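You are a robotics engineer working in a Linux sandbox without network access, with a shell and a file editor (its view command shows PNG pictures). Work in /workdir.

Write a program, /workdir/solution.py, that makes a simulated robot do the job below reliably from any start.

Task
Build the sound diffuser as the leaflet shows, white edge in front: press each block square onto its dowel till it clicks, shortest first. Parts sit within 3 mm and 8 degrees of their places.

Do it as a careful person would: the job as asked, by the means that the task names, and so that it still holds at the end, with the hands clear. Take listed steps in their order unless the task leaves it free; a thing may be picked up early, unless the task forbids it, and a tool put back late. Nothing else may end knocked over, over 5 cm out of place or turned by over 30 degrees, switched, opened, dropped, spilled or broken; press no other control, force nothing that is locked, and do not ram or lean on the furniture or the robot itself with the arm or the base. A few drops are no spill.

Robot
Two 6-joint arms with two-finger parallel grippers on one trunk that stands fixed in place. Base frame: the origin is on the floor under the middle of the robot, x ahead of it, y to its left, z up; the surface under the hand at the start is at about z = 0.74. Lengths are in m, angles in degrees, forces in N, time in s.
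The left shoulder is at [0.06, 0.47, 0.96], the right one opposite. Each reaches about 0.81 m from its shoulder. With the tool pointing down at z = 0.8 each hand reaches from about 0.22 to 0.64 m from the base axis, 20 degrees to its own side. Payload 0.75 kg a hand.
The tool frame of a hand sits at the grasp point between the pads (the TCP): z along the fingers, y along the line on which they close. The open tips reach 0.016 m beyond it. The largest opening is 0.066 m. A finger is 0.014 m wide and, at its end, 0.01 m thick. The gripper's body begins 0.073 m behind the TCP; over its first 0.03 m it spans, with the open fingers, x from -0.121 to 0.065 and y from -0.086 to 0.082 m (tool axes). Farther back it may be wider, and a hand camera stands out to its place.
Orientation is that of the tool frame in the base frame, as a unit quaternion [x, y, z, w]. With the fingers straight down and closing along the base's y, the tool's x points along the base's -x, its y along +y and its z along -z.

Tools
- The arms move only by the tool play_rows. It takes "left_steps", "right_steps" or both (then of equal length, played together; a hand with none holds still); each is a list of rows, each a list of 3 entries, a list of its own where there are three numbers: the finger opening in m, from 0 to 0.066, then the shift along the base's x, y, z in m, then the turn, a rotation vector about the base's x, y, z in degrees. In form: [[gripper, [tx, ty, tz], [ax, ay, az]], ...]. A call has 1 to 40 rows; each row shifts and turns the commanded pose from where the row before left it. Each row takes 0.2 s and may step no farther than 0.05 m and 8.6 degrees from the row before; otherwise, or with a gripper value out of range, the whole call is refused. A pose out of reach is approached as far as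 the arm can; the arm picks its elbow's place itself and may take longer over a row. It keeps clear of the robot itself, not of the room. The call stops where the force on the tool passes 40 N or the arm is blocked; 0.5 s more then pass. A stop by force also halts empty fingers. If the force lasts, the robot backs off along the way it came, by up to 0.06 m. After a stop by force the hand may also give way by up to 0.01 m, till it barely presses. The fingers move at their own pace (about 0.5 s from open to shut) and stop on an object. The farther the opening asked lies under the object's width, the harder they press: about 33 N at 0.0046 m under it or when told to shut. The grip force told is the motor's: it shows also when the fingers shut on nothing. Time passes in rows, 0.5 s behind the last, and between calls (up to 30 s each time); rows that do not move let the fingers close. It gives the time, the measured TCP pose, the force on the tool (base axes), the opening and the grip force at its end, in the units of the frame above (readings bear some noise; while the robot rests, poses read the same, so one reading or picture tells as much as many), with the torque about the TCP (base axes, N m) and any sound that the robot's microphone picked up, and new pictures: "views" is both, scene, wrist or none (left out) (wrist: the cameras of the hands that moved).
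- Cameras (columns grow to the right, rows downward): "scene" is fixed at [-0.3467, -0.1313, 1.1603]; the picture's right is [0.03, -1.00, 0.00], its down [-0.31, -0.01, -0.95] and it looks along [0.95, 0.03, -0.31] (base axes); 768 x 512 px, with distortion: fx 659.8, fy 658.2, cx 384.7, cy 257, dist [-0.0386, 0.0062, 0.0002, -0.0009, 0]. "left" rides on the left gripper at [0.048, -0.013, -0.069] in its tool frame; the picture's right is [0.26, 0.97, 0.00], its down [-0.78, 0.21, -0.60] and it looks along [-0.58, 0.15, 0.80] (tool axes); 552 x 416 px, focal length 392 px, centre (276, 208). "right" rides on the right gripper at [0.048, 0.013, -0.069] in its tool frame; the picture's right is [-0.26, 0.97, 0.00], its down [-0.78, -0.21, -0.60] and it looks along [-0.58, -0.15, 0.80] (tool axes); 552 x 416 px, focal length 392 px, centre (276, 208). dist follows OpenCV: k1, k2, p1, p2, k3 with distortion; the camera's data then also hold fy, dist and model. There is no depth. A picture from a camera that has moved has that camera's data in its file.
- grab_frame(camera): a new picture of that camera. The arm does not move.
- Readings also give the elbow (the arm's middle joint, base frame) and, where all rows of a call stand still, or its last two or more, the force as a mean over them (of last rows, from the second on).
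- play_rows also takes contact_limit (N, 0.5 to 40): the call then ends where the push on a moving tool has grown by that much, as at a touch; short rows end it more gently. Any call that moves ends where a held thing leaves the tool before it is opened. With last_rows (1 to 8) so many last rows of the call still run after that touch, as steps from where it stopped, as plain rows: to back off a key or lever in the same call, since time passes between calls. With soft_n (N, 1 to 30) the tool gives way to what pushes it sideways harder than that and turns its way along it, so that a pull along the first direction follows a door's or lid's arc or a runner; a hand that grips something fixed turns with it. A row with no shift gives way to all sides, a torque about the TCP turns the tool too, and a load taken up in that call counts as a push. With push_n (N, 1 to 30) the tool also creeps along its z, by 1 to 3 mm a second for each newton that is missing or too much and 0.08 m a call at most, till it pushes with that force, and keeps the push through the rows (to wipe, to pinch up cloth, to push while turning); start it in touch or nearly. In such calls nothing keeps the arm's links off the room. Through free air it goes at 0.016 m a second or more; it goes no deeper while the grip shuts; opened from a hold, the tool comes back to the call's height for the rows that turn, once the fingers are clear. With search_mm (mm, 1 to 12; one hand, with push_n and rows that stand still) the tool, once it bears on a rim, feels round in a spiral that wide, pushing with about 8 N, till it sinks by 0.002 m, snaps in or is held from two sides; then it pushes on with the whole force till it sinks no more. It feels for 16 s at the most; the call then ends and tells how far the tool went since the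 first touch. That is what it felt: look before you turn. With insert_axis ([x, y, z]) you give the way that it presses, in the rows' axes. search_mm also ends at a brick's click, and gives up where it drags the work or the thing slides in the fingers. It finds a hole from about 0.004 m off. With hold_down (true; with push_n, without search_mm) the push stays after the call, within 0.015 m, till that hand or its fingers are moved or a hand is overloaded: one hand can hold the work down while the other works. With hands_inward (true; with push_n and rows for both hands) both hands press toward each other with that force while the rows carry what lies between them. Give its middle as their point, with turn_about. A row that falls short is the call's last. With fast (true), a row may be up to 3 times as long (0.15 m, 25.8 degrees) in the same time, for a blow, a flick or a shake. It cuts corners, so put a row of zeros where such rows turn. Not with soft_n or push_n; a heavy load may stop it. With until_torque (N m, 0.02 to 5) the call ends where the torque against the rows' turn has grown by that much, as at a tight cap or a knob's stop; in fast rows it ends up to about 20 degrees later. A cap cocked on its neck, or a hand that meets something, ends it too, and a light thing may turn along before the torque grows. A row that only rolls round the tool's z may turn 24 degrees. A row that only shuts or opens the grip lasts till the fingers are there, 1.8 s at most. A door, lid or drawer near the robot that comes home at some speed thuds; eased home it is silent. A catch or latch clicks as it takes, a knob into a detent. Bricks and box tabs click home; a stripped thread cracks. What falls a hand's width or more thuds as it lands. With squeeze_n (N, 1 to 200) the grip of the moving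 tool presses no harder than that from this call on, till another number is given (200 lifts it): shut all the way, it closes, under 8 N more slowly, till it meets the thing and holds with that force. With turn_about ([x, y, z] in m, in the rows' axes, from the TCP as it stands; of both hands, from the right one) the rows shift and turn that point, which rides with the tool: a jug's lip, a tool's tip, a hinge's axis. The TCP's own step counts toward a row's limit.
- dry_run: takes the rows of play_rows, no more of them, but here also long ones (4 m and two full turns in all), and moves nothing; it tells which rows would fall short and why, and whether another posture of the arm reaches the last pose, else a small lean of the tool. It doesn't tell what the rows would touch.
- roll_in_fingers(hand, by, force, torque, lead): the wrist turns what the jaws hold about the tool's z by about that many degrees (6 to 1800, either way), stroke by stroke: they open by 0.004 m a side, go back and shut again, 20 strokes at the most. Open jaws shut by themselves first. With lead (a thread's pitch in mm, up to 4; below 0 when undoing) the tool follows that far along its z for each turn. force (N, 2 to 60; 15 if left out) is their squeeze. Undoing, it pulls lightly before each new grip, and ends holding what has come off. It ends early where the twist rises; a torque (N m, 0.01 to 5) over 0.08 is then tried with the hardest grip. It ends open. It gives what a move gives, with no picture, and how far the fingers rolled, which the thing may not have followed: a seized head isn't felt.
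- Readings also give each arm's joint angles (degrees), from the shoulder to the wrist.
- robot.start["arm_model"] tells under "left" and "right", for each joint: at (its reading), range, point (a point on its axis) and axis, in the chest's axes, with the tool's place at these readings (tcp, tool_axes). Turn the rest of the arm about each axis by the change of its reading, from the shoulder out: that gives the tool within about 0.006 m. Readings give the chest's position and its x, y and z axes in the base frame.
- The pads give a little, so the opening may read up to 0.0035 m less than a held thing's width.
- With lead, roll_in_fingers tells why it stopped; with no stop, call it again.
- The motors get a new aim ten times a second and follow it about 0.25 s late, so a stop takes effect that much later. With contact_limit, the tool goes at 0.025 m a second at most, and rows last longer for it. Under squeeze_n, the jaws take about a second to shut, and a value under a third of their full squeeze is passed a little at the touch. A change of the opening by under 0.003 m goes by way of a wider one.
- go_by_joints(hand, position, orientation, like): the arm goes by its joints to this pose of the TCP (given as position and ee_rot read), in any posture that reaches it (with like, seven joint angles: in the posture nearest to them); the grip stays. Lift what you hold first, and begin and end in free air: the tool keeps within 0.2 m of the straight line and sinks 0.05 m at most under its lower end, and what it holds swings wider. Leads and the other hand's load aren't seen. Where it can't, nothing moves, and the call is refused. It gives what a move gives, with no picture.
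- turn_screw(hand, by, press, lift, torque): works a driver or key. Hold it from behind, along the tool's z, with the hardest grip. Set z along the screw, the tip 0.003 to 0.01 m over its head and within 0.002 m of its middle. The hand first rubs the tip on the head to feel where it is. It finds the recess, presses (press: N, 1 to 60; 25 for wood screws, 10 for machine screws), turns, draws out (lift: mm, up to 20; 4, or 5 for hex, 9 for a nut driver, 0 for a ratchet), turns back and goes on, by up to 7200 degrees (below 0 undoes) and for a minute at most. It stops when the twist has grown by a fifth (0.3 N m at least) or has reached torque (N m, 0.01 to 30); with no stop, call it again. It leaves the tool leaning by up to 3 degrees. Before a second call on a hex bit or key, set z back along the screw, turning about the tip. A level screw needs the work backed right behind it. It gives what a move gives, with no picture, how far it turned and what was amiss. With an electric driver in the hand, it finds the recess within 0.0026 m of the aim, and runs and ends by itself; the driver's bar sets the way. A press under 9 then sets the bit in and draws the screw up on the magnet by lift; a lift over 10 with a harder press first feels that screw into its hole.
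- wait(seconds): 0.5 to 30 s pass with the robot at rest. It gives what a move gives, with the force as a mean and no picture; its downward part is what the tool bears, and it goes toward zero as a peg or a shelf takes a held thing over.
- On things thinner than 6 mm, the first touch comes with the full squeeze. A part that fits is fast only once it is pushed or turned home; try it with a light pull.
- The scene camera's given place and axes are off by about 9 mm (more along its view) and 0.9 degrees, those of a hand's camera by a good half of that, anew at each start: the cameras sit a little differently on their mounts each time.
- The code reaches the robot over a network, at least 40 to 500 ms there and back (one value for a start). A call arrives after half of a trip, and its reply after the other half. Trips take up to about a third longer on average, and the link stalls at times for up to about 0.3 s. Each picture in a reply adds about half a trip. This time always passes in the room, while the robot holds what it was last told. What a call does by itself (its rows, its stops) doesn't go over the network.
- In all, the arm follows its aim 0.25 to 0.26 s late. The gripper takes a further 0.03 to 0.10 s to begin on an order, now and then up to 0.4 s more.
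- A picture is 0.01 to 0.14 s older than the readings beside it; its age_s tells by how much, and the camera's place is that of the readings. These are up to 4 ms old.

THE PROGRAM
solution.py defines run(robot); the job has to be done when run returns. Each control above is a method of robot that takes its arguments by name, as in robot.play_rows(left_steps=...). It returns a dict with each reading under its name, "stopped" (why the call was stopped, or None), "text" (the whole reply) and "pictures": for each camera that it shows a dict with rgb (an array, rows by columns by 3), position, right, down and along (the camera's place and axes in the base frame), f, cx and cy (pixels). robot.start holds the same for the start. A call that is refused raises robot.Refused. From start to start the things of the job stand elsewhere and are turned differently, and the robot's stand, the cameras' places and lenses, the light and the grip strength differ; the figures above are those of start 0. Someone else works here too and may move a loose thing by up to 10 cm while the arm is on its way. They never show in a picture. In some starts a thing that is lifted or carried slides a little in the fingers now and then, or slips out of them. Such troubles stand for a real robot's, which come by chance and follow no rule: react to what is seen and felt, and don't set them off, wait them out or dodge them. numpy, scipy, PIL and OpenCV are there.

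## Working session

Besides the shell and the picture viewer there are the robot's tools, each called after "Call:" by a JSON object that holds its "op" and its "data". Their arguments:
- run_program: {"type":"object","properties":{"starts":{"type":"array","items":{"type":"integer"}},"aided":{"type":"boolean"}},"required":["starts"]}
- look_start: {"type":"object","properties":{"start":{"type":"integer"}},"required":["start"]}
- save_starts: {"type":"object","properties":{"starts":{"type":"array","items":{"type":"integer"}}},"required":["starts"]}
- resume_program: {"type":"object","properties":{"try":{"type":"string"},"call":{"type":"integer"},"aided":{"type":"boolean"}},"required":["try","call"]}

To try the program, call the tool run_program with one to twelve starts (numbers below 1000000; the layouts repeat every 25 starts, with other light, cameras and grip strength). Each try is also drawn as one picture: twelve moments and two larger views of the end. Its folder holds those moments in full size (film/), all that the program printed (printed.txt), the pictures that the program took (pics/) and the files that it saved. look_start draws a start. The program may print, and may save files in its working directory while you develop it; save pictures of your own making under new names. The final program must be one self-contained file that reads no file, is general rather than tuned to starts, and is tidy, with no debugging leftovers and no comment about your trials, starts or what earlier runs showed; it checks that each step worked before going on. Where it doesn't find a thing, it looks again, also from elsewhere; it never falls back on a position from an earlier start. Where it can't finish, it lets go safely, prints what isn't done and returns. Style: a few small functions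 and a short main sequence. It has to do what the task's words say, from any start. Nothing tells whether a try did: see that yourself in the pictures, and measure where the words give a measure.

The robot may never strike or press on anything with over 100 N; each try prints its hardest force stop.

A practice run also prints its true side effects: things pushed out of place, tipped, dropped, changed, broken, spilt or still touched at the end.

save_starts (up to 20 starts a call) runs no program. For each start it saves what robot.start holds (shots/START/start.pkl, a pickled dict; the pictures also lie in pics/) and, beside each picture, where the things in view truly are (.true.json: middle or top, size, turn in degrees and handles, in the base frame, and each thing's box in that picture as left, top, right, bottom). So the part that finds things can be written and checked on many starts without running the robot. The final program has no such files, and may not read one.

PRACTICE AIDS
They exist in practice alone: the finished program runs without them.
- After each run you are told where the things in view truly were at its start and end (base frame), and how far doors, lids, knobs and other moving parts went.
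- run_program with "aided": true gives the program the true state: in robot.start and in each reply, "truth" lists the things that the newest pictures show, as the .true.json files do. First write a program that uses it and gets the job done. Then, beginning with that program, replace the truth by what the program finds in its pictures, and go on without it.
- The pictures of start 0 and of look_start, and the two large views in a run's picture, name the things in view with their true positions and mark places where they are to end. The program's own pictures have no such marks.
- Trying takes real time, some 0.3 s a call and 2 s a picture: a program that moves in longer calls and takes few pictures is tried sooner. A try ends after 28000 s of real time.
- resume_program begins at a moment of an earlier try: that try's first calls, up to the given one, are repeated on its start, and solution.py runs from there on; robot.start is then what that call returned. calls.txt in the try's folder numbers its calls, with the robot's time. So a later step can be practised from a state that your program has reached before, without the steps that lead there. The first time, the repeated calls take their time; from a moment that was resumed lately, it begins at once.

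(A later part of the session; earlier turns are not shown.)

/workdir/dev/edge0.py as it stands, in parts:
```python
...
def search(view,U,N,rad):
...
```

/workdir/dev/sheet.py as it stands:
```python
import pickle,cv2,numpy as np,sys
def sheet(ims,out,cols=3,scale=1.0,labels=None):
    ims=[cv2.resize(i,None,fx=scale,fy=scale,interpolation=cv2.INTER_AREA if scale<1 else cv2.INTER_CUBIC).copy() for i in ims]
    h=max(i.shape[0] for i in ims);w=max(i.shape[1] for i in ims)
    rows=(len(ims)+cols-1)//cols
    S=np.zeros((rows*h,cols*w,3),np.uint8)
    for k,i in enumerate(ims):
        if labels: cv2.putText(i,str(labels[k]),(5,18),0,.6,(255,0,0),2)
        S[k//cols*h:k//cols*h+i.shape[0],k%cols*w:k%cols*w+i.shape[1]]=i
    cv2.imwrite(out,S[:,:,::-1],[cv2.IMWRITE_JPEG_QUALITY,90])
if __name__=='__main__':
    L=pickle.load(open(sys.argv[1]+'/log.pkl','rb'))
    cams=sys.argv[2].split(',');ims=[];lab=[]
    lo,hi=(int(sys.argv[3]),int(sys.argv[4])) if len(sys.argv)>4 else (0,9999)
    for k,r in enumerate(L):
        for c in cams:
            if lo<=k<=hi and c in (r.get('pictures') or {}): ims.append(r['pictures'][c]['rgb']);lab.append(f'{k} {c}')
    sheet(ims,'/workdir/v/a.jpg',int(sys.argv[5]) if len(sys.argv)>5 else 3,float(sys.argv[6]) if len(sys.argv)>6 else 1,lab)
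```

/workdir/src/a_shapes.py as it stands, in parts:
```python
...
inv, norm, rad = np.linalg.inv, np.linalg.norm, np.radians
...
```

Call:
{"op": "run_program", "data": {"starts": [10,0,3,13], "aided": true}}

```text
start 10: the program ran to its end; ended at 607 s after 358 calls; force stops 0; side effects: tile teal0 on the floor; tile brown2 is still touched; picture: runs/015_start10/film.png
truly, at the start (base frame, m): diffuser base middle [0.555, -0.228, 0.761], turned -47.0 degrees; low block middle [0.337, 0.059, 0.774], turned -45.0 degrees; short block middle [0.288, 0.011, 0.761], turned -45.0 degrees; tall block middle [0.386, 0.108, 0.786], turned -45.0 degrees; short block middle [0.337, -0.038, 0.761], turned -45.0 degrees; long block middle [0.435, 0.157, 0.799], turned -45.0 degrees; low block middle [0.386, 0.011, 0.774], turned -45.0 degrees; long block middle [0.484, 0.108, 0.799], turned -45.0 degrees; short block middle [0.386, -0.087, 0.761], turned -45.0 degrees; tall block middle [0.435, 0.059, 0.786], turned -45.0 degrees; long block middle [0.532, 0.059, 0.799], turned -45.0 degrees; tall block middle [0.484, 0.011, 0.786], turned -45.0 degrees; tall block middle [0.532, -0.038, 0.786], turned -45.0 degrees; low block middle [0.435, -0.038, 0.774], turned -45.0 degrees; short block middle [0.435, -0.136, 0.761], turned -45.0 degrees; low block middle [0.484, -0.087, 0.774], turned -45.0 degrees
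truly, at the end (base frame, m): diffuser base middle [0.551, -0.23, 0.761], turned -46.0 degrees; low block middle [0.466, -0.228, 0.793], turned -46.0 degrees; short block middle [0.524, -0.173, 0.78], turned -46.0 degrees; tall block middle [0.023, -1.057, 0.019], turned -69.0 degrees; short block middle [0.494, -0.257, 0.781], turned -136.0 degrees; long block middle [0.435, 0.157, 0.799], turned -45.0 degrees; low block middle [0.551, -0.258, 0.793], turned 6.0 degrees; long block middle [0.484, 0.108, 0.799], turned -45.0 degrees; short block middle [0.55, -0.315, 0.781], turned -46.0 degrees; tall block middle [0.552, -0.201, 0.806], turned -46.0 degrees; long block middle [0.581, -0.23, 0.868], turned -48.0 degrees; tall block middle [0.607, -0.259, 0.806], turned -46.0 degrees; tall block middle [0.553, -0.145, 0.806], turned -47.0 degrees; low block middle [0.581, -0.174, 0.794], turned -46.0 degrees; short block middle [0.608, -0.202, 0.78], turned -50.0 degrees; low block middle [0.636, -0.231, 0.793], turned -46.0 degrees
Trouble: a long block doesn't click
^^
  File "solution.py", line 942, in press_home
    raise Mishap(f"a {PLAN[cell]} block doesn't click")
<run_path>.Mishap: a long block doesn't click

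During handling of the above exception, another exception occurred:

Traceback (most recent call last):
  File "solution.py", line 1092, in run
    try: _run(robot)
         ~~~~^^^^^^^
  File "solution.py", line 1001, in run
    recover(bench)
    ~~~~~~~^^^^^^^
  File "solution.py", line 1060, in g
    try: r = f(*a, **k)
             ~^^^^^^^^^
  File "solution.py", line 985, in recover
    raise Mishap("holding")
<run_path>.Mishap: holding

start 0: the program ran to its end; ended at 618 s after 365 calls; force stops 0; side effects: none; picture: runs/015_start0/film.png
truly, at the start (base frame, m): diffuser base middle [0.588, -0.196, 0.761], turned -36.0 degrees; low block middle [0.346, 0.076, 0.774], turned -47.0 degrees; short block middle [0.296, 0.029, 0.761], turned -47.0 degrees; tall block middle [0.396, 0.124, 0.786], turned -47.0 degrees; short block middle [0.343, -0.021, 0.761], turned -47.0 degrees; long block middle [0.446, 0.171, 0.799], turned -47.0 degrees; low block middle [0.393, 0.026, 0.774], turned -47.0 degrees; long block middle [0.494, 0.121, 0.799], turned -47.0 degrees; short block middle [0.39, -0.071, 0.761], turned -47.0 degrees; tall block middle [0.443, 0.073, 0.786], turned -47.0 degrees; long block middle [0.541, 0.07, 0.799], turned -47.0 degrees; tall block middle [0.491, 0.023, 0.786], turned -47.0 degrees; tall block middle [0.538, -0.027, 0.786], turned -47.0 degrees; low block middle [0.44, -0.024, 0.774], turned -47.0 degrees; short block middle [0.437, -0.122, 0.761], turned -47.0 degrees; low block middle [0.488, -0.074, 0.774], turned -47.0 degrees
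truly, at the end (base frame, m): diffuser base middle [0.587, -0.197, 0.761], turned -36.0 degrees; low block middle [0.503, -0.21, 0.793], turned -36.0 degrees; short block middle [0.535, -0.234, 0.781], turned -126.0 degrees; tall block middle [0.568, -0.258, 0.806], turned -37.0 degrees; short block middle [0.6, -0.281, 0.781], turned -37.0 degrees; long block middle [0.527, -0.178, 0.818], turned -37.0 degrees; low block middle [0.591, -0.225, 0.793], turned -36.0 degrees; long block middle [0.623, -0.249, 0.818], turned -36.0 degrees; short block middle [0.55, -0.146, 0.781], turned -37.0 degrees; tall block middle [0.583, -0.169, 0.806], turned -37.0 degrees; long block middle [0.615, -0.193, 0.818], turned -36.0 degrees; tall block middle [0.574, -0.114, 0.806], turned -37.0 degrees; tall block middle [0.647, -0.217, 0.806], turned -37.0 degrees; low block middle [0.671, -0.185, 0.793], turned -36.0 degrees; short block middle [0.639, -0.161, 0.781], turned -36.0 degrees; low block middle [0.606, -0.137, 0.793], turned -36.0 degrees
15 of 15 blocks are built.

start 3: the program ran to its end; ended at 722 s after 429 calls; force stops 0; side effects: none; picture: runs/015_start3/film.png
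truly, at the start (base frame, m): diffuser base middle [0.588, -0.136, 0.761], turned -51.0 degrees; low block middle [0.35, 0.149, 0.774], turned -46.0 degrees; short block middle [0.301, 0.101, 0.761], turned -46.0 degrees; tall block middle [0.4, 0.197, 0.786], turned -46.0 degrees; short block middle [0.349, 0.051, 0.761], turned -46.0 degrees; long block middle [0.449, 0.245, 0.799], turned -46.0 degrees; low block middle [0.398, 0.099, 0.774], turned -46.0 degrees; long block middle [0.497, 0.195, 0.799], turned -46.0 degrees; short block middle [0.397, 0.002, 0.761], turned -46.0 degrees; tall block middle [0.448, 0.147, 0.786], turned -46.0 degrees; long block middle [0.546, 0.146, 0.799], turned -46.0 degrees; tall block middle [0.496, 0.098, 0.786], turned -46.0 degrees; tall block middle [0.544, 0.048, 0.786], turned -46.0 degrees; low block middle [0.447, 0.05, 0.774], turned -46.0 degrees; short block middle [0.445, -0.048, 0.761], turned -46.0 degrees; low block middle [0.495, 0.0, 0.774], turned -46.0 degrees
truly, at the end (base frame, m): diffuser base middle [0.588, -0.136, 0.761], turned -50.0 degrees; low block middle [0.504, -0.128, 0.793], turned -51.0 degrees; short block middle [0.647, -0.113, 0.781], turned -50.0 degrees; tall block middle [0.591, -0.108, 0.806], turned -140.0 degrees; short block middle [0.529, -0.159, 0.781], turned -140.0 degrees; long block middle [0.534, -0.103, 0.818], turned -50.0 degrees; low block middle [0.586, -0.164, 0.793], turned -50.0 degrees; long block middle [0.611, -0.195, 0.818], turned -51.0 degrees; short block middle [0.58, -0.221, 0.781], turned -50.0 degrees; tall block middle [0.555, -0.19, 0.806], turned -141.0 degrees; long block middle [0.616, -0.139, 0.818], turned -51.0 degrees; tall block middle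 [0.642, -0.169, 0.806], turned -51.0 degrees; tall block middle [0.596, -0.052, 0.806], turned -51.0 degrees; low block middle [0.621, -0.082, 0.793], turned -51.0 degrees; short block middle [0.565, -0.077, 0.781], turned -50.0 degrees; low block middle [0.673, -0.144, 0.793], turned -50.0 degrees
15 of 15 blocks are built.

start 13: the program ran to its end; ended at 996 s after 519 calls; force stops 0; side effects: none; picture: runs/015_start13/film.png
truly, at the start (base frame, m): diffuser base middle [0.573, -0.083, 0.761], turned -51.0 degrees; low block middle [0.337, 0.201, 0.774], turned -45.0 degrees; short block middle [0.289, 0.152, 0.761], turned -45.0 degrees; tall block middle [0.386, 0.25, 0.786], turned -45.0 degrees; short block middle [0.337, 0.103, 0.761], turned -45.0 degrees; long block middle [0.435, 0.298, 0.799], turned -45.0 degrees; low block middle [0.386, 0.152, 0.774], turned -45.0 degrees; long block middle [0.484, 0.25, 0.799], turned -45.0 degrees; short block middle [0.386, 0.054, 0.761], turned -45.0 degrees; tall block middle [0.435, 0.201, 0.786], turned -45.0 degrees; long block middle [0.532, 0.201, 0.799], turned -45.0 degrees; tall block middle [0.484, 0.152, 0.786], turned -45.0 degrees; tall block middle [0.532, 0.103, 0.786], turned -45.0 degrees; low block middle [0.435, 0.103, 0.774], turned -45.0 degrees; short block middle [0.435, 0.006, 0.761], turned -45.0 degrees; low block middle [0.484, 0.054, 0.774], turned -45.0 degrees
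truly, at the end (base frame, m): diffuser base middle [0.573, -0.082, 0.761], turned -52.0 degrees; low block middle [0.489, -0.072, 0.793], turned 37.0 degrees; short block middle [0.513, -0.103, 0.781], turned -52.0 degrees; tall block middle [0.538, -0.135, 0.806], turned -142.0 degrees; short block middle [0.633, -0.061, 0.781], turned -52.0 degrees; long block middle [0.52, -0.047, 0.818], turned -52.0 degrees; low block middle [0.57, -0.11, 0.793], turned -142.0 degrees; long block middle [0.594, -0.142, 0.818], turned -52.0 degrees; short block middle [0.563, -0.166, 0.781], turned -52.0 degrees; tall block middle [0.576, -0.054, 0.806], turned -52.0 degrees; long block middle [0.601, -0.086, 0.818], turned -53.0 degrees; tall block middle [0.626, -0.117, 0.806], turned -143.0 degrees; tall block middle [0.583, 0.002, 0.806], turned -52.0 degrees; low block middle [0.608, -0.029, 0.793], turned -52.0 degrees; short block middle [0.552, -0.022, 0.781], turned -52.0 degrees; low block middle [0.657, -0.092, 0.793], turned -52.0 degrees
Trouble: the block is not in the fingers
Trouble: the block is not in the fingers
15 of 15 blocks are built.
```

```bash
cd /workdir; grep -n "press_home\|MISHAP\|SEARCH\|END" runs/015_start10/log.txt | cut -c1-170; for s in 0 3 13; do echo $s; grep -c SEARCH runs/015_start$s/log.txt;grep "MISHAP\|END\|thud" runs/015_start$s/log.txt | cut -c1-150; done
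```

```text
33:[16 t=61]  press_home (0, 2) short
56:[33 t=88]  press_home (1, 0) short
80:[50 t=116]  press_home (3, 3) short
104:[68 t=147]  press_home (3, 1) short
128:[86 t=177]  press_home (0, 3) low
153:[105 t=207]  press_home (0, 1) low
180:[125 t=238]  press_home (2, 2) low
197:[136 t=255]    SEARCH ["right joints allow a turn about the tool's z of: [200.0, -150.0]", 'the right tool went since the first touch: [-0.0002, 0.0, -0.0008]', 'hear
208:[145 t=272]  press_home (3, 0) low
234:[165 t=302]  press_home (0, 0) tall
255:[180 t=321]    SEARCH ["right joints allow a turn about the tool's z of: [180.0, -160.0]", 'the right tool went since the first touch: [-0.0001, 0.0002, -0.0007]', 'h
266:[189 t=339]  press_home (1, 3) tall
287:[204 t=359]    SEARCH ["right joints allow a turn about the tool's z of: [200.0, -140.0]", 'the right tool went since the first touch: [-0.0001, 0.0002, -0.001]', 'he
298:[213 t=377]  press_home (1, 1) tall
323:[232 t=413]    SEARCH ["right joints allow a turn about the tool's z of: [190.0, -150.0]", 'the right tool went since the first touch: [0.0011, 0.0057, -0.014]', 'hea
370:[267 t=467]    SEARCH ["right joints allow a turn about the tool's z of: [210.0, -140.0]", 'the right tool went since the first touch: [-0.003, -0.0031, -0.0003]', 'h
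395:[285 t=505]    SEARCH ["right joints allow a turn about the tool's z of: [220.0, -130.0]", 'the right tool went since the first touch: [-0.0035, 0.0008, -0.0144]', 'h
406:[294 t=524]  press_home (3, 2) tall
429:[310 t=553]  press_home (1, 2) long
498:[358 t=606]    MISHAP a long block doesn't click
500:[358 t=606]    MISHAP holding
506:    press_home(arm, bench, cell, facing)
511:  File "solution.py", line 942, in press_home
530:[358 t=606]  END cpu 32
0
4
[365 t=618]  END cpu 40
3
6
[429 t=722]  END cpu 48
13
6
[244 t=499]      MISHAP the block is not in the fingers
[257 t=537]      MISHAP the block is not in the fingers
[519 t=996]  END cpu 84
```

View /workdir/runs/015_start10/film.png

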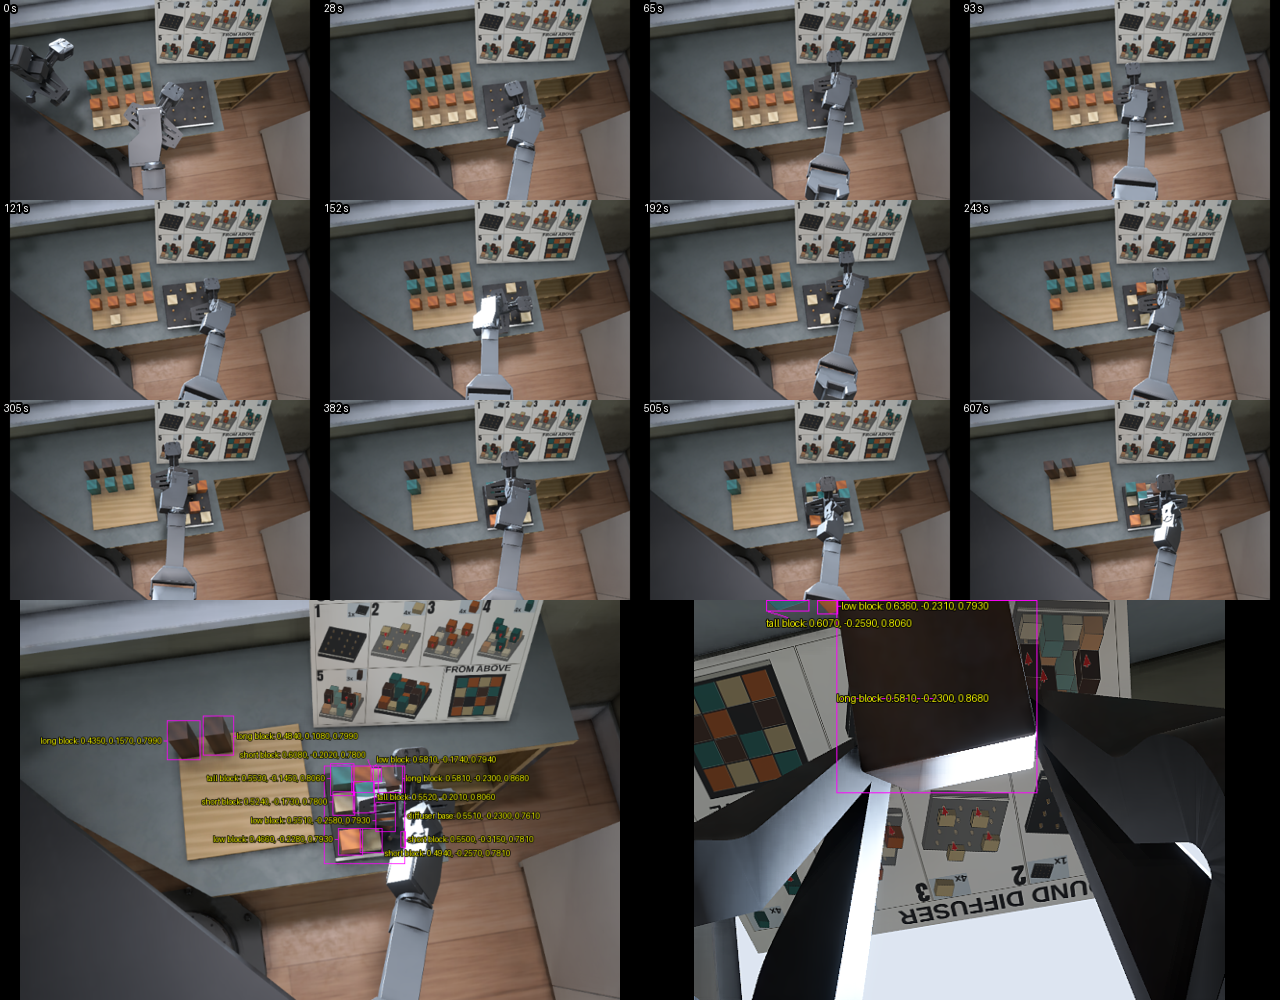

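```bash
cd /workdir && sed -n '190,199p;298,432p' runs/015_start10/log.txt | sed 's/true-est \[[^]]*\] //; s/  */ /g' | grep -v "picture\|sight_" | cut -c1-200; python - <<'E'
import sys;sys.path.insert(0,'dev')
from lib import *
L=pickle.load(open('runs/015_start10/log.pkl','rb'))
for c in L['calls']:
    if c['text']: print([l for l in c['text'].splitlines() if l.startswith(('stopped','heard'))])
last=None
for i,c in enumerate(L['calls']):
    T=c['truth'] or []
    T=T['things'] if isinstance(T,dict) else T
    for t in T:
        if 'low' in t['name'] and norm(np.array(t['centre'][:2])-(.552,-.257))<.015 and t['yaw']!=last: last=t['yaw'];print(i+1,t['centre'],t['yaw'],t['tilt'])
E
```

```text
[130 t=247] est [-0.8 -0.5 26.8] [ 0.1 0. -0.2] F [ 0.2 -0.3 2.1] tilt 1 TRUE mid [-0.5 -0.5 27. ] yaw 0
[131 t=248] est [-0.2 -1.4 21.4] [-0.1 -0.2 -0.1] F [ 1.1 -1. 2.1] tilt 1 TRUE mid [ 0.2 -1.2 21. ] yaw 0
[132 t=249] est [ 0.2 -1. 14.3] [-0.2 -0.1 -0.1] F [-0.1 -0.1 1.1] tilt 1 TRUE mid [ 0.2 -1.2 14. ] yaw 0
[133 t=250] est [ 0.3 -1. 12.6] [-0.3 -0.2 0.1] F [-1.5 -0.3 7. ] tilt 1 TRUE mid [ 0.2 -1.2 12. ] yaw 1
[134 t=251] est [ 0.6 -1. 12.1] [-0.3 -0.3 0.1] F [-6.5 1.4 13.4] tilt 1 TRUE mid [ 0.2 -1.2 12. ] yaw 0
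[135 t=252] est [-1.6 0.9 3.3] [ 0.2 0.5 -0.3] F [ 3.3 -2.2 -4.1] tilt 1 TRUE mid [0.2 0.2 3. ] yaw 0
[136 t=255] HEARD snap STOPPED stopped in row 8 (right hand): it sank and bears again, or is held from two sides; the commanded pose is now the measured one
[136 t=255] SEARCH ["right joints allow a turn about the tool's z of: [200.0, -150.0]", 'the right tool went since the first touch: [-0.0002, 0.0, -0.0008]', 'heard: snap', 'stopped in row 8 (right ha
[136 t=255] est [-1.6 0.5 0.4] [ 0.2 0.8 -0.1] F [-1.2 1.4 4.8] tilt 0 TRUE mid [0.2 0.2 0. ] yaw 0
[136 t=255] release 
[213 t=377] press_home (1, 1) tall
[214 t=381] est [ 5.1 2.1 104.2] [ 0.3 -0.6 0.1] F [ 6.1 -2.1 -0.9] tilt 1 TRUE mid [ 5.4 1.4 103.5] yaw 0
[214 t=381] -> fit q 0.99 n 185 (557.3 -201.9 871.7 y43.1 t0.7)
[214 t=381] -> held changed [-1.4 -0.5 0.1] [-0.5 1.2 0.3]
[214 t=381] lower 
[215 t=383] est [-0.6 3.9 96. ] [0.1 0.7 0.4] F [ 8.4 -2.1 -1.4] tilt 0 TRUE mid [ 1.1 2.7 95.5] yaw 0
[216 t=384] est [-0. 2.1 89.1] [0.3 0.8 0.1] F [1.2 0.1 2.3] tilt 0 TRUE mid [ 1.2 1.3 88.5] yaw 0
[217 t=385] est [ 0.6 0.8 83.5] [ 0.3 0.2 -0.1] F [1.3 0.1 1.7] tilt 0 TRUE mid [ 1.2 -0.2 83.5] yaw 0
[218 t=386] est [-0.2 0.2 77. ] [ 0. -0. 0.3] F [1.7 0.1 1.2] tilt 1 TRUE mid [ 0.6 -0.9 76.5] yaw 0
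[219 t=386] est [-1.4 0.6 70.6] [ 0.1 -0. 0.1] F [1.4 0.1 1.1] tilt 1 TRUE mid [-0.2 -0.2 70.5] yaw 0
[220 t=387] est [-1.7 0.7 65.4] [ 0.2 0.1 -0. ] F [ 1.3 -0.1 1.1] tilt 1 TRUE mid [-0.2 -0.2 64.5] yaw 0
[221 t=388] est [-2. -1. 59.8] [-0.2 -0. -0.2] F [ 0.8 -0.2 1.8] tilt 1 TRUE mid [-1.5 -1.7 59.5] yaw -1
[222 t=389] est [-2.8 -0.1 54.2] [-0.1 0.1 -0.1] F [1. 1. 1.2] tilt 1 TRUE mid [-1.6 -0.3 53.5] yaw 0
[223 t=390] est [-2. -0.2 48.1] [-0.1 -0.1 -0. ] F [0.9 0.5 1.9] tilt 1 TRUE mid [-1.6 -0.3 47.5] yaw 0
[224 t=391] est [-2.9 -0.8 42.1] [ 0. -0. 0.1] F [ 0.9 -0.4 1.2] tilt 1 TRUE mid [-2.3 -1. 41.5] yaw 0
[225 t=392] est [-2.4 -1. 35. ] [0. 0.1 0. ] F [-1.2 0.8 1.6] tilt 1 TRUE mid [-1.5 -1.7 34.5] yaw 0
[226 t=393] est [-1.5 -1.4 28.2] [0.1 0.2 0.2] F [-1.5 1. 0.3] tilt 1 TRUE mid [-0.8 -2.3 27.5] yaw 0
[227 t=394] est [-0.3 -1.7 24.5] [ 0.1 -0. 0.2] F [0.6 0.2 1.4] tilt 1 TRUE mid [ 0.6 -2.3 23.5] yaw 0
[228 t=395] est [-0.9 -1.8 17.9] [-0.1 -0.1 0.1] F [0.9 0.1 1.9] tilt 1 TRUE mid [-0.8 -2.3 17.5] yaw 0
[229 t=396] est [-0.5 -2.5 14.5] [-0.2 -0.2 -0.2] F [-1.2 0.7 5.8] tilt 1 TRUE mid [-0.1 -3. 14.5] yaw 0
[230 t=397] est [ 1.6 -3. 14.3] [-0.2 -0.6 -0.3] F [-4.6 0.3 10.4] tilt 1 TRUE mid [ 1.3 -3. 13.5] yaw 0
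[231 t=398] est [ 0.1 -2.5 14.4] [-0.1 -0.3 -0.3] F [-3.1 0. 2.7] tilt 0 TRUE mid [-0.1 -3. 13.5] yaw 0
[232 t=413] HEARD pop STOPPED stopped in row 8 (right hand): it sank and bears again, or is held from two sides; the commanded pose is now the measured one
[232 t=413] SEARCH ["right joints allow a turn about the tool's z of: [190.0, -150.0]", 'the right tool went since the first touch: [0.0011, 0.0057, -0.014]', 'heard: pop', 'stopped in row 8 (right ha
[232 t=413] est [ 3.5 -0.4 0.4] [-0.9 0.9 -1. ] F [-1.6 0.5 3.1] tilt 4 TRUE mid [ 2.7 -0.1 1.5] yaw -1
[233 t=414] est [ 3.4 -0.4 0.5] [-0.9 1. -0.8] F [-3. 1.6 1.6] tilt 4 TRUE mid [ 2.7 -0.1 1.5] yaw -1
[234 t=417] est [ 1.8 0.7 92.8] [ 0. 0.1 -0. ] F [ 8.8 -1.8 -0.5] tilt 3 TRUE mid [ 3. -0.5 93.5] yaw -1
[234 t=417] -> fit q 0.99 n 185 (552.8 -206.2 861.7 y42.4 t3.8)
[234 t=417] -> held changed [-4.3 0.8 1.4] [ 0.6 3.5 -0.3]
[234 t=417] lower 
[235 t=418] est [-1.9 0.5 88.6] [0.4 2. 0. ] F [ 7.9 -2.4 -0.9] tilt 2 TRUE mid [ 2.3 -1.2 88.5] yaw -1
[236 t=419] est [-1. 0.2 84. ] [ 0.2 1. -0.3] F [ 7.4 -1.8 -1.5] tilt 1 TRUE mid [ 3. -1.9 83.5] yaw -1
[237 t=420] est [-2.4 2.2 75.9] [ 0.4 0.6 -0. ] F [ 1. -1.2 0.8] tilt 1 TRUE mid [ 1.6 0.9 75.5] yaw -1
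[238 t=421] est [-1.4 0.8 70.3] [0. 0.3 0.4] F [0.4 1. 1.8] tilt 0 TRUE mid [ 1.6 -0.5 69.5] yaw -1
[239 t=422] est [-2.5 -0.4 64.1] [0. 0.1 0.1] F [ 1.1 -0.2 0.9] tilt 0 TRUE mid [ 0.2 -2. 63.5] yaw -1
[240 t=423] est [-2.5 -0.7 59. ] [ 0. 0.2 -0.3] F [1. 0.4 1.8] tilt 0 TRUE mid [ 0.2 -2. 58.5] yaw -1
[241 t=424] est [-1.8 -2.1 53.3] [-0.3 -0.2 -0.2] F [ 1. -0.2 1.3] tilt 1 TRUE mid [ 0.9 -2.7 52.5] yaw -1
[242 t=425] est [-2.1 -1.6 46.2] [-0.2 -0.1 -0.2] F [-0.3 0.6 1.3] tilt 1 TRUE mid [ 0.9 -2.7 45.5] yaw -1
[243 t=426] est [-4. 0.2 39.8] [0.2 0.4 0.1] F [-1.5 1.2 -0.1] tilt 0 TRUE mid [-0.5 -1.3 39.5] yaw -1
[244 t=427] est [-0.7 -1.1 35.1] [-0.1 -0.1 0.3] F [1.5 0.3 1.4] tilt 1 TRUE mid [ 2.3 -2.6 34.5] yaw -1
[245 t=428] est [-0.5 -1. 29.9] [ 0.2 -0. 0.1] F [0.1 0.4 2.3] tilt 1 TRUE mid [ 2.3 -2.6 29.5] yaw -1
[246 t=429] est [ 0.2 -1.5 25.3] [ 0.1 -0.2 0.1] F [-3.7 0.6 6.2] tilt 1 TRUE mid [ 3. -3.3 24.5] yaw -1
[247 t=430] est [ 1.5 -1.7 25.5] [-0. -0.5 0.3] F [-5.1 2.3 11.7] tilt 0 TRUE mid [ 3. -3.3 25.5] yaw -1
[248 t=430] est [ 1.2 -1.7 25.7] [ 0. -0.4 0.2] F [-2. 1.7 3.3] tilt 0 TRUE mid [ 3. -3.3 25.5] yaw -1
[249 t=433] est [ 2.7 -1.6 96.9] [ 0.1 0.1 -0.5] F [ 1.3 -1.5 -4.4] tilt 1 TRUE mid [ 5.2 -4. 96.5] yaw -1
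[249 t=433] -> fit q 0.96 n 183 (557.6 -206.0 864.5 y42.5 t1.3)
[249 t=433] -> held changed [-1.5 0. 0.1] [0. 1. 0.2]
[249 t=433] lower 
[250 t=434] est [ 0.4 -0.9 92.2] [0. 0.8 0.1] F [ 7.3 -2.8 -0.7] tilt 0 TRUE mid [ 3.7 -2.6 91.5] yaw -1
[251 t=435] est [-0.7 -0.7 86.6] [-0.1 0.2 -0.2] F [ 8.1 -2. -0.7] tilt 0 TRUE mid [ 3. -1.9 86.5] yaw -1
[252 t=436] est [-1. 1.4 80.7] [-0.1 0.3 -0. ] F [ 0.9 -0.4 2.4] tilt 0 TRUE mid [ 2.3 0.2 80.5] yaw -1
[253 t=438] est [-1.1 2.3 73.1] [-0. 0.2 0.1] F [0.1 0. 1.1] tilt 0 TRUE mid [ 1.6 0.9 72.5] yaw -1
[254 t=438] est [-0.8 1.9 67.7] [ 0. 0.2 -0.1] F [1.9 0.6 1.5] tilt 0 TRUE mid [ 2.3 0.2 67.5] yaw -1
[255 t=439] est [-2.1 1.2 61.4] [ 0. 0.2 -0. ] F [1.2 0.7 1.5] tilt 0 TRUE mid [ 1.6 -0.5 61.5] yaw -1
[256 t=440] est [-2.3 0. 56.2] [ 0. 0.2 -0. ] F [0. 0.9 2. ] tilt 0 TRUE mid [ 0.9 -1.2 55.5] yaw -1
[257 t=441] est [-2.7 0.2 50.7] [ 0. 0.2 -0. ] F [ 1.9 -0.7 1.6] tilt 0 TRUE mid [ 0.9 -1.2 50.5] yaw -1
[258 t=442] est [-2.6 0. 44.9] [-0.2 -0.3 0.3] F [0.8 0.1 1.8] tilt 1 TRUE mid [ 0.9 -1.2 44.5] yaw -1
[259 t=443] est [-2.1 -0.9 37.7] [ 0.3 0.1 -0. ] F [-6.5 1.7 0.4] tilt 1 TRUE mid [ 0.9 -2.7 37.5] yaw -1
[260 t=444] est [-0.7 -2.6 33.7] [-0.1 -0.4 -0.2] F [0.8 0. 2.3] tilt 1 TRUE mid [ 2.4 -4.1 32.5] yaw -2
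[261 t=445] est [-0.6 -2.7 26.8] [-0. -0.3 -0.2] F [ 0.4 -0.6 2.1] tilt 1 TRUE mid [ 2.4 -4.1 26.5] yaw -1
[262 t=446] est [-3.1 -1.2 17.7] [0.2 0.5 0.1] F [-2.5 1.3 0.7] tilt 0 TRUE mid [ 0.2 -3.4 17.5] yaw -1
[263 t=447] est [-0.8 -2.3 14.4] [-0.1 0.1 0. ] F [-2.1 -0.8 4.4] tilt 0 TRUE mid [ 2.4 -4.1 14.5] yaw -1
[264 t=448] est [ 1.1 -2.6 14.2] [-0.1 -0.2 -0.2] F [-5. 0.5 9.8] tilt 1 TRUE mid [ 2.4 -4.1 13.5] yaw -2
[265 t=449] est [ 4.5 -3. 14.1] [-0.1 -1.2 -0.6] F [-5.1 0.5 13.5] tilt 3 TRUE mid [ 3.8 -4. 13.5] yaw -2
[266 t=450] est [ 3.1 -2.5 14.2] [-0.3 -0.7 -0.3] F [ 1.7 -2. 2.7] tilt 3 TRUE mid [ 3. -3.3 13.5] yaw -2
[267 t=467] HEARD pop STOPPED None
[267 t=467] SEARCH ["right joints allow a turn about the tool's z of: [210.0, -140.0]", 'the right tool went since the first touch: [-0.003, -0.0031, -0.0003]', 'heard: pop']
[267 t=467] est [ 1.2 -2.8 13.9] [-0.4 -2.4 0.6] F [10. -0.9 7.3] tilt 4 TRUE mid [-1.2 -3.4 14.5] yaw -1
[268 t=468] est [ 1. -2.8 13.9] [-0.4 -2.4 0.6] F [ 8.4 -0.4 7.4] tilt 4 TRUE mid [-1.2 -3.4 14.5] yaw -1
[269 t=471] est [-13. -8. 83.5] [ 0.5 2.2 -0.6] F [-6.1 1.6 -1.5] tilt 8 TRUE mid [-12.4 -9.3 84.5] yaw -2
[269 t=471] -> fit q 0.99 n 184 (545.5 -225.3 852.6 y42.1 t8.8)
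[269 t=471] -> held changed [-7.9 0.3 1.3] [ 0.3 6.4 -0.1]
[269 t=471] lower 
[270 t=473] est [-10.4 -6.3 82.8] [ 0.3 4.3 -0.3] F [ 7.2 -2.8 -2.1] tilt 4 TRUE mid [-4.6 -8.4 82.5] yaw -2
[271 t=474] est [-6.9 -3.1 76.4] [ 0. 2.2 -0.1] F [ 6.9 -2.7 -1.4] tilt 2 TRUE mid [-2.6 -4.8 75.5] yaw -1
[272 t=475] est [-2.9 -0.2 68. ] [0.1 1.4 0. ] F [ 0.6 -1.1 1.9] tilt 1 TRUE mid [ 0.9 -1.2 67.5] yaw -1
[273 t=476] est [-2.4 1.9 62.3] [0.3 0.4 0.1] F [1.1 0.2 2.6] tilt 0 TRUE mid [ 0.9 0.2 61.5] yaw -1
[274 t=477] est [-2.6 0.5 57.3] [-0. 0.5 -0.2] F [ 0.9 -0.4 1.9] tilt 0 TRUE mid [ 0.9 -1.2 56.5] yaw -1
[275 t=478] est [-1.9 1.3 50.1] [ 0.2 -0. -0.2] F [ 0.5 -1.1 2.8] tilt 0 TRUE mid [ 0.9 0.2 49.5] yaw -1
[276 t=479] est [-2.1 1.2 44.6] [-0.1 -0.1 0.2] F [ 0.2 -0.6 2.1] tilt 0 TRUE mid [ 0.9 0.2 43.5] yaw -1
[277 t=480] est [-2.7 -1. 37.9] [-0. 0.3 0.1] F [-5.5 2.3 0.9] tilt 0 TRUE mid [ 0.9 -2.7 37.5] yaw -1
[278 t=481] est [-1.1 -1.9 32.7] [-0.1 0.2 0.3] F [-4.1 2.2 1.6] tilt 0 TRUE mid [ 1.6 -3.4 32.5] yaw -1
[279 t=482] est [-0.1 -2. 26.9] [ 0.1 -0.5 0.1] F [0.1 0.2 2.8] tilt 1 TRUE mid [ 1.6 -3.4 26.5] yaw -1
[280 t=483] est [-2.7 -2.9 18.2] [ 0. 0.4 -0.1] F [-3.6 0.8 0.3] tilt 0 TRUE mid [ 0.2 -4.8 17.5] yaw -1
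[281 t=484] est [-0.8 -3. 14.6] [ 0.1 -0.1 -0.4] F [-2. -0.9 4.4] tilt 1 TRUE mid [ 1.7 -4.8 14.5] yaw -2
[282 t=485] est [ 0.4 -3. 14.4] [-0.1 -0.6 -0.4] F [-4.5 -0.5 7.6] tilt 0 TRUE mid [ 2.4 -4.1 14.5] yaw -2
[283 t=486] est [ 3.3 -3.2 14.4] [-0.4 -1.2 -0.4] F [-7.4 0.1 13.4] tilt 1 TRUE mid [ 3.1 -4.7 13.5] yaw -2
[284 t=486] est [ 1.5 -2.4 14.5] [-0.2 -0.4 -0.1] F [ 1.4 -1.7 2. ] tilt 2 TRUE mid [ 2.4 -4.1 14.5] yaw -1
[285 t=505] HEARD snap STOPPED stopped in row 8 (right hand): it sank and bears again, or is held from two sides; the commanded pose is now the measured one
[285 t=505] SEARCH ["right joints allow a turn about the tool's z of: [220.0, -130.0]", 'the right tool went since the first touch: [-0.0035, 0.0008, -0.0144]', 'heard: snap', 'stopped in row 8 (right
[285 t=505] est [ 0.3 2.1 -0.2] [ 0.4 -0.3 1.2] F [-1.1 -1. 3.9] tilt 0 TRUE mid [0.9 0.2 0.5] yaw 0
[285 t=505] release 
[288 t=511] -> fit q 0.73 n 1481 (552.7 -233.6 739.8 y-46.3 t0.2)
[288 t=511] -> (552.7 -233.6 739.8 y-46.3 t0.2) yaw 0.3 tilt 0
[288 t=511] pick right tall (389.8 103.6 749.0 y44.4 t0.0) lean 28
[289 t=516] -> (389.9 104.8 749.4 y44.5 t0.0) yaw 0.5 tilt 0
[294 t=524] press_home (3, 2) tall
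[295 t=530] est [ 4.2 6.4 80.4] [ 1.3 -0.5 0.2] F [-0.4 0.8 -2.9] tilt 2 TRUE mid [ 4.4 5.6 80.5] yaw 0
[295 t=530] -> fit q 0.99 n 180 (522.0 -282.1 848.2 y44.4 t1.3)
[295 t=530] -> held changed [-0.2 -0.1 -0.1] [-0.2 0.5 0.5]
[295 t=530] lower 
[296 t=531] est [ 1.5 5.6 70.6] [0.9 0.2 0.6] F [0.3 0.6 0.3] tilt 1 TRUE mid [ 2.3 4.8 70.5] yaw 0
[297 t=532] est [-1.4 3.8 64.1] [0.5 0. 0.3] F [0.4 1. 1.5] tilt 1 TRUE mid [-0.5 3.4 63.5] yaw 0
[298 t=533] est [-3.4 1.2 58.5] [0.3 0. 0. ] F [0.4 0.3 1.6] tilt 1 TRUE mid [-2.6 1.2 58.5] yaw 0
[299 t=534] est [-2.7 0.3 53.6] [ 0.3 -0.1 -0.1] F [1.6 0. 1.7] tilt 1 TRUE mid [-2.6 -0.2 53.5] yaw 0
[300 t=535] HEARD snap STOPPED None
[300 t=535] est [-2.6 -1.2 50.2] [ 0. 0.2 -0.3] F [-2.6 0.7 5.7] tilt 0 TRUE mid [-1.9 -0.9 50.5] yaw -1
[300 t=535] release 
[302 t=538] HEARD thud, thud STOPPED None
[304 t=541] -> fit q 0.68 n 1219 (552.8 -233.6 739.7 y-46.3 t0.1)
[304 t=541] -> (552.8 -233.6 739.7 y-46.3 t0.1) yaw 0.3 tilt 0
[304 t=541] pick right long (535.6 54.8 749.0 y44.6 t0.0) lean 40
[305 t=546] -> (536.0 55.2 749.3 y44.3 t0.0) yaw 0.7 tilt 0
[310 t=553] press_home (1, 2) long
[311 t=558] est [ 2.3 3.4 101.4] [ 1. 0.1 -0.2] F [ 5.8 -1.9 -2.7] tilt 1 TRUE mid [ 3.6 2.7 101. ] yaw 0
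['heard: snap', 'stopped in row 8 (right hand): it sank and bears again, or is held from two sides; the commanded pose is now the measured one']
['heard: snap', 'stopped in row 8 (right hand): it sank and bears again, or is held from two sides; the commanded pose is now the measured one']
['heard: snap', 'stopped in row 8 (right hand): it sank and bears again, or is held from two sides; the commanded pose is now the measured one']
['heard: pop', 'stopped in row 8 (right hand): it sank and bears again, or is held from two sides; the commanded pose is now the measured one']
['heard: pop']
['heard: snap', 'stopped in row 8 (right hand): it sank and bears again, or is held from two sides; the commanded pose is now the measured one']
126 [0.555, -0.252, 0.843] -46.0 2
130 [0.554, -0.257, 0.82] -47.0 1
133 [0.555, -0.257, 0.805] -46.0 1
134 [0.555, -0.257, 0.805] -47.0 1
232 [0.551, -0.258, 0.793] -39.0 0
234 [0.549, -0.259, 0.793] -38.0 0
267 [0.549, -0.26, 0.793] -35.0 0
269 [0.549, -0.259, 0.794] 6.0 0
```

```bash
cd /workdir && cat > dev/presses.py <<'E'
import re,sys,glob,numpy as np
np.set_printoptions(precision=1,suppress=True,linewidth=200)
num=lambda s:np.array([float(x) for x in re.findall(r'-?\d+\.?\d*',s)])
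def presses(run):
    out=[];cur=None;lean=0
    for l in open(run+'/log.txt'):
        m=re.search(r'pick (\w+) .* lean (-?\d+)',l)
        if m: lean=int(m[2])
        m=re.search(r'press_home \((\d), (\d)\) (\w+)',l)
        if m: cur=dict(cell=(int(m[1]),int(m[2])),kind=m[3],lean=lean,rows=[],search=0,lowers=0,sounds=[],call=int(l[1:].split()[0]),run=run);out.append(cur)
        if 'put_down' in l or ' pick ' in l: cur=None
        if cur is None: continue
        if 'SEARCH' in l: cur['search']+=1
        if l.strip().endswith('sight_load'): cur['lowers']+=1
        m=re.search(r'HEARD (\S+)',l)
        if m and m[1]!='None': cur['sounds'].append(m[1])
        m=re.search(r'est \[(.*?)\] \[(.*?)\] F \[(.*?)\](?:.*tilt (\d+) TRUE mid \[(.*?)\] yaw (-?\d+))?',l)
        if m: cur['rows'].append(np.r_[num(m[1]),num(m[2]),num(m[3]),num(m[5]) if m[5] else [np.nan]*3,float(m[4] or 'nan'),cur['lowers']])
    return out
if __name__=='__main__':
  H=dict(short=25,low=50,tall=75,long=100);D=[]
  for run in sorted(glob.glob(f'runs/{sys.argv[1]}*')):
    print(run)
    for p in presses(run):
        R=np.array(p['rows']);A=R[(R[:,-1]==1)]
        if not len(A): continue
        ab=A[(A[:,2]>13)&(A[:,2]<45)]
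        bias=np.nanmean(ab[:,9:11]-ab[:,:2]-np.c_[ab[:,4],-ab[:,3]]*np.pi/180*H[p['kind']]/2,0) if len(ab) else np.zeros(2)
        last=A[A[:,2]>15.2][-1] if (A[:,2]>15.2).any() else A[0];st=A[(A[:,2]>10.5)&(A[:,2]<15.5)&(A[:,8]>5)]
        D.append(np.r_[bias,last[:2]])
        if len(sys.argv)>2 or p['search'] or p['lowers']>1 or p['sounds']!=['snap']:
            print(' ',p['call'],p['cell'],p['kind'],'lean',p['lean'],'n',len(R),'bias',bias,'last',last[:3],'end',R[-1,:3],'stall',st[0,:3] if len(st) else '','S',p['search'],'L',p['lowers'],p['sounds'])
  D=np.array(D);print(len(D),'mean',np.nanmean(D,0),'sd',np.nanstd(D,0))
E
python dev/presses.py 015 all | cut -c1-200
```

```text
runs/015_start0
  16 (0, 2) short lean 24 n 7 bias [0.5 0.6] last [ 0.1  0.7 20.8] end [-0.6 -0.8  0.2] stall [ 0.5 -1.4 11.9] S 1 L 1 ['snap']
  32 (1, 0) short lean 16 n 7 bias [0.3 0.1] last [-1.4  1.9 18.7] end [ 0.3 -0.4 -0.1] stall  S 0 L 1 ['snap']
  49 (3, 3) short lean 16 n 7 bias [0.1 0. ] last [ 0.8  2.2 21.2] end [-0.2 -0.1 -0.4] stall [ 0.4 -0.7 12. ] S 0 L 1 ['snap']
  66 (3, 1) short lean 16 n 8 bias [ 0.6 -0.1] last [-0.7 -0.2 18.6] end [0.1 0.1 0.1] stall  S 0 L 1 ['snap']
  84 (0, 3) low lean 32 n 9 bias [ 0.6 -0. ] last [-0.1  1.1 15.8] end [ 2.3 -0.7  0.4] stall [ 1.7  0.  12.3] S 1 L 1 ['snap']
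  102 (0, 1) low lean 20 n 9 bias [0.8 1. ] last [ 0.4  1.9 17.6] end [-0.2 -0.9  0.4] stall  S 0 L 1 ['snap']
  121 (2, 2) low lean 16 n 10 bias [0.6 1.1] last [-0.9  0.4 19.4] end [ 0.  -0.4 -0.5] stall  S 0 L 1 ['snap']
  141 (3, 0) low lean 16 n 10 bias [0.2 0.7] last [-0.8  1.9 19.9] end [ 0.5 -0.3 -0.3] stall  S 0 L 1 ['snap']
  161 (1, 3) tall lean 24 n 15 bias [0.9 0.3] last [-0.   1.  19.9] end [-1.4 -0.7  0. ] stall [ 1.5 -1.3 12.1] S 1 L 1 ['snap']
  185 (0, 0) tall lean 24 n 14 bias [0.8 0.4] last [ 0.5 -0.1 17.9] end [-0.2 -0.9  0.1] stall  S 0 L 1 ['snap']
  209 (1, 1) tall lean 24 n 19 bias [0.3 0.1] last [-0.9 -2.  16.5] end [-2.4  0.1 -0.4] stall [ 0.  -0.9 12.1] S 1 L 1 ['snap']
  237 (3, 2) tall lean 32 n 14 bias [ 0.5 -0.1] last [-0.8 -0.5 16.1] end [-0.1  0.5  0.2] stall  S 0 L 1 ['snap']
  261 (1, 2) long lean 44 n 18 bias [-0.5 -0.1] last [-1.7  1.4 20.6] end [ 0.5 -0.6  0.5] stall  S 0 L 1 ['snap']
  289 (2, 3) long lean 48 n 23 bias [-1.4  0.3] last [ 1.   1.7 19.4] end [ 1.3 -0.4 -0. ] stall  S 0 L 1 ['snap']
  343 (2, 0) long lean 16 n 18 bias [0.5 0.5] last [-1.8  0.2 17.9] end [-0.7 -0.4  0.3] stall  S 0 L 1 ['snap']
runs/015_start10
  16 (0, 2) short lean 16 n 7 bias [ 0.5 -0.3] last [ 1.5 -0.5 16.8] end [ 0.  -0.2  0.4] stall  S 0 L 1 ['snap']
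  33 (1, 0) short lean 16 n 7 bias [-0.3  0.2] last [-1.8  0.4 18. ] end [ 0.2 -0.2  1. ] stall  S 0 L 1 ['snap', 'pop']
  50 (3, 3) short lean 8 n 8 bias [ 0.7 -0.8] last [ 0.3  0.4 18.5] end [ 0.  -0.1 -0.1] stall  S 0 L 1 ['snap']
  68 (3, 1) short lean 16 n 8 bias [ 0.3 -0.2] last [-2.   0.4 19.9] end [0.4 0.5 0.5] stall  S 0 L 1 ['snap']
  86 (0, 3) low lean 16 n 9 bias [0.4 0.4] last [-0.9 -1.6 18. ] end [-0.1 -0.3  0.5] stall  S 0 L 1 ['snap']
  105 (0, 1) low lean 16 n 10 bias [-0.2  0. ] last [-0.6  1.5 15.6] end [ 0.6 -0.3  0.6] stall  S 0 L 1 ['snap', 'pop']
  125 (2, 2) low lean 16 n 11 bias [0.1 0. ] last [-0.2 -1.4 21.4] end [-1.6  0.5  0.4] stall [ 0.3 -1.  12.6] S 1 L 1 ['snap']
  145 (3, 0) low lean 16 n 10 bias [-0.5  0.2] last [-1.2  2.8 20.8] end [ 0.1 -0.2 -0.2] stall  S 0 L 1 ['snap']
  165 (0, 0) tall lean 20 n 15 bias [ 0.9 -0.6] last [ 1.2 -0.4 21.8] end [-0.9  0.5  0.4] stall [-0.1 -0.3 12.8] S 1 L 1 ['snap']
  189 (1, 3) tall lean 20 n 15 bias [ 0.4 -0.2] last [-0.5 -1.3 15.8] end [-0.3 -0.   0.1] stall [ 0.3 -0.4 12.7] S 1 L 1 ['snap']
  213 (1, 1) tall lean 24 n 72 bias [ 0.5 -0.5] last [ 1.8  0.7 92.8] end [ 0.3  2.1 -0.2] stall [-0.5 -2.5 14.5] S 3 L 4 ['pop', 'pop', 'snap']
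  294 (3, 2) tall lean 28 n 6 bias [0. 0.] last [-2.6 -1.2 50.2] end [-2.6 -1.2 50.2] stall  S 0 L 1 ['snap', 'thud,']
  310 (1, 2) long lean 40 n 48 bias [0. 0.] last [ -0.8  -1.  100.5] end [ 2.9 -1.1 50.3] stall  S 0 L 4 []
runs/015_start13
  19 (0, 2) short lean 36 n 8 bias [0.1 0.4] last [-1.2  1.7 18.7] end [ 1.5 -0.4 -0.5] stall [ 1.5  0.9 12.7] S 1 L 1 ['snap']
  36 (1, 0) short lean 24 n 9 bias [-0.1  0.4] last [ 0.3 -1.7 18.5] end [ 1.5 -0.1 -0.3] stall [ 0.8 -1.4 12.4] S 1 L 1 ['snap']
  54 (3, 3) short lean 16 n 8 bias [0.2 0.4] last [-0.9  1.6 21.1] end [-0.8 -0.   0.3] stall [-0.1  0.4 12.5] S 0 L 1 ['snap']
  72 (3, 1) short lean 28 n 9 bias [0.4 0.8] last [-1.7  0.5 17.2] end [-0.3 -0.2  0.3] stall  S 0 L 1 ['snap']
  91 (0, 3) low lean 40 n 10 bias [-0.8  0.1] last [-0.3  1.9 15.6] end [-0.9 -0.2 -0.7] stall [ 3.9  1.6 13.8] S 1 L 1 ['snap']
  110 (0, 1) low lean 40 n 9 bias [-0.6  0.4] last [ 0.5  3.8 22.5] end [ 4.8 -0.8  0.4] stall  S 1 L 1 ['snap']
  149 (2, 2) low lean 16 n 10 bias [0.1 0.4] last [-0.6 -1.5 21.6] end [ 0.5 -0.2 -0.4] stall  S 0 L 1 ['snap']
  184 (3, 0) low lean 16 n 10 bias [-0.6  0.1] last [-0.6  2.7 18.1] end [ 0.5  0.  -0.8] stall  S 0 L 1 ['snap']
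  220 (0, 0) tall lean 40 n 14 bias [-0.8  1.2] last [ 1.1 -0.9 15.6] end [ 2.3 -0.8 -0.1] stall [ 1.9  0.  12.7] S 1 L 1 ['snap']
  285 (1, 3) tall lean 32 n 14 bias [-0.6 -0.4] last [-3.1  2.  15.4] end [-0.1  0.2  0.2] stall  S 0 L 1 ['snap']
  324 (1, 1) tall lean 32 n 18 bias [-1.1 -0.4] last [-1.5 -0.5 25.3] end [ 1.4 -0.4 -0.1] stall  S 0 L 1 ['snap']
  367 (3, 2) tall lean 16 n 14 bias [0.3 0. ] last [-0.6 -0.2 18.8] end [ 0.  -0.4 -0.3] stall  S 0 L 1 ['snap']
  407 (1, 2) long lean 32 n 18 bias [0.  0.1] last [-1.6 -0.8 19.7] end [ 0.1 -0.3  0.1] stall  S 0 L 1 ['snap']
  451 (2, 3) long lean 28 n 22 bias [-0.5  0.2] last [ 0.3 -1.6 17.2] end [ 1.1  0.  -0.2] stall  S 0 L 1 ['snap']
  498 (2, 0) long lean 24 n 18 bias [ 0.3 -0.3] last [-1.3 -0.1 15.5] end [-1.7 -0.7 -0.6] stall [ 0.7 -0.1 12.7] S 1 L 1 ['snap']
runs/015_start3
  16 (0, 2) short lean 32 n 8 bias [-0.1  0.4] last [ 2.3  3.9 21.4] end [ 0.7 -0.2  0.1] stall  S 0 L 1 ['snap']
  34 (1, 0) short lean 20 n 7 bias [ 0.5 -0.6] last [ 0.  -1.3 16.4] end [-0.1  0.3  0.5] stall  S 0 L 1 ['snap']
  51 (3, 3) short lean 16 n 8 bias [-0.2  0.1] last [-0.9  1.6 17.8] end [ 0.   0.1 -0.1] stall  S 0 L 1 ['snap']
  69 (3, 1) short lean 16 n 8 bias [ 0.4 -0.5] last [-1.1 -0.5 18.1] end [-0.5  0.5  0.5] stall  S 0 L 1 ['snap']
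  87 (0, 3) low lean 36 n 9 bias [-0.5 -0.6] last [-0.6 -0.7 20. ] end [0.5 0.1 0.1] stall  S 0 L 1 ['snap', 'pop']
  106 (0, 1) low lean 32 n 10 bias [ 0.1 -0.5] last [ 0.2  1.8 17. ] end [ 1.7 -0.2  1. ] stall [ 2.5  1.2 13.9] S 1 L 1 ['snap']
  125 (2, 2) low lean 24 n 10 bias [-0.1  0.1] last [-1.4 -0.1 18.3] end [-0.1 -0.3  0.2] stall  S 0 L 1 ['snap']
  145 (3, 0) low lean 32 n 11 bias [-0.4  0.7] last [-0.3  2.2 18. ] end [ 0.4 -0.2 -0.4] stall [-0.1  2.2 13.7] S 1 L 1 ['snap']
  165 (0, 0) tall lean 40 n 14 bias [-0.4  0.1] last [ 0.9  1.1 17.9] end [ 1.4 -0.5  0.2] stall [ 2.5 -0.4 12.4] S 1 L 1 ['snap']
  188 (1, 3) tall lean 44 n 14 bias [-0.4 -0.1] last [-0.7 -1.3 16.5] end [1.  0.1 0.3] stall  S 0 L 1 ['snap']
  233 (1, 1) tall lean 24 n 18 bias [ 0.5 -0.2] last [-2.4 -3.9 15.8] end [ 0.1 -0.6 -0.1] stall [ 3.  -3.1 14.4] S 1 L 1 ['snap']
  276 (3, 2) tall lean 16 n 15 bias [-0.1  0.1] last [-1.  -0.4 16.9] end [ 1.1 -0.4 -0.3] stall  S 0 L 1 ['snap']
  317 (1, 2) long lean 28 n 19 bias [0.4 0.1] last [-2.4  1.  19.1] end [ 2.1 -0.1  0.1] stall [ 3.7  0.5 12.8] S 1 L 1 ['snap']
  360 (2, 3) long lean 24 n 23 bias [-0.5  0.3] last [ 1.6 -1.3 20.5] end [-1.9 -1.1 -0.6] stall [ 3.5 -1.7 13.6] S 1 L 1 ['snap']
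  406 (2, 0) long lean 16 n 19 bias [ 0.5 -0.2] last [-1.9  0.5 17.6] end [ 0.6 -0.3 -0.5] stall  S 0 L 1 ['snap']
58 mean [ 0.1  0.1 -0.5  0.3] sd [0.5 0.4 1.1 1.5]
```

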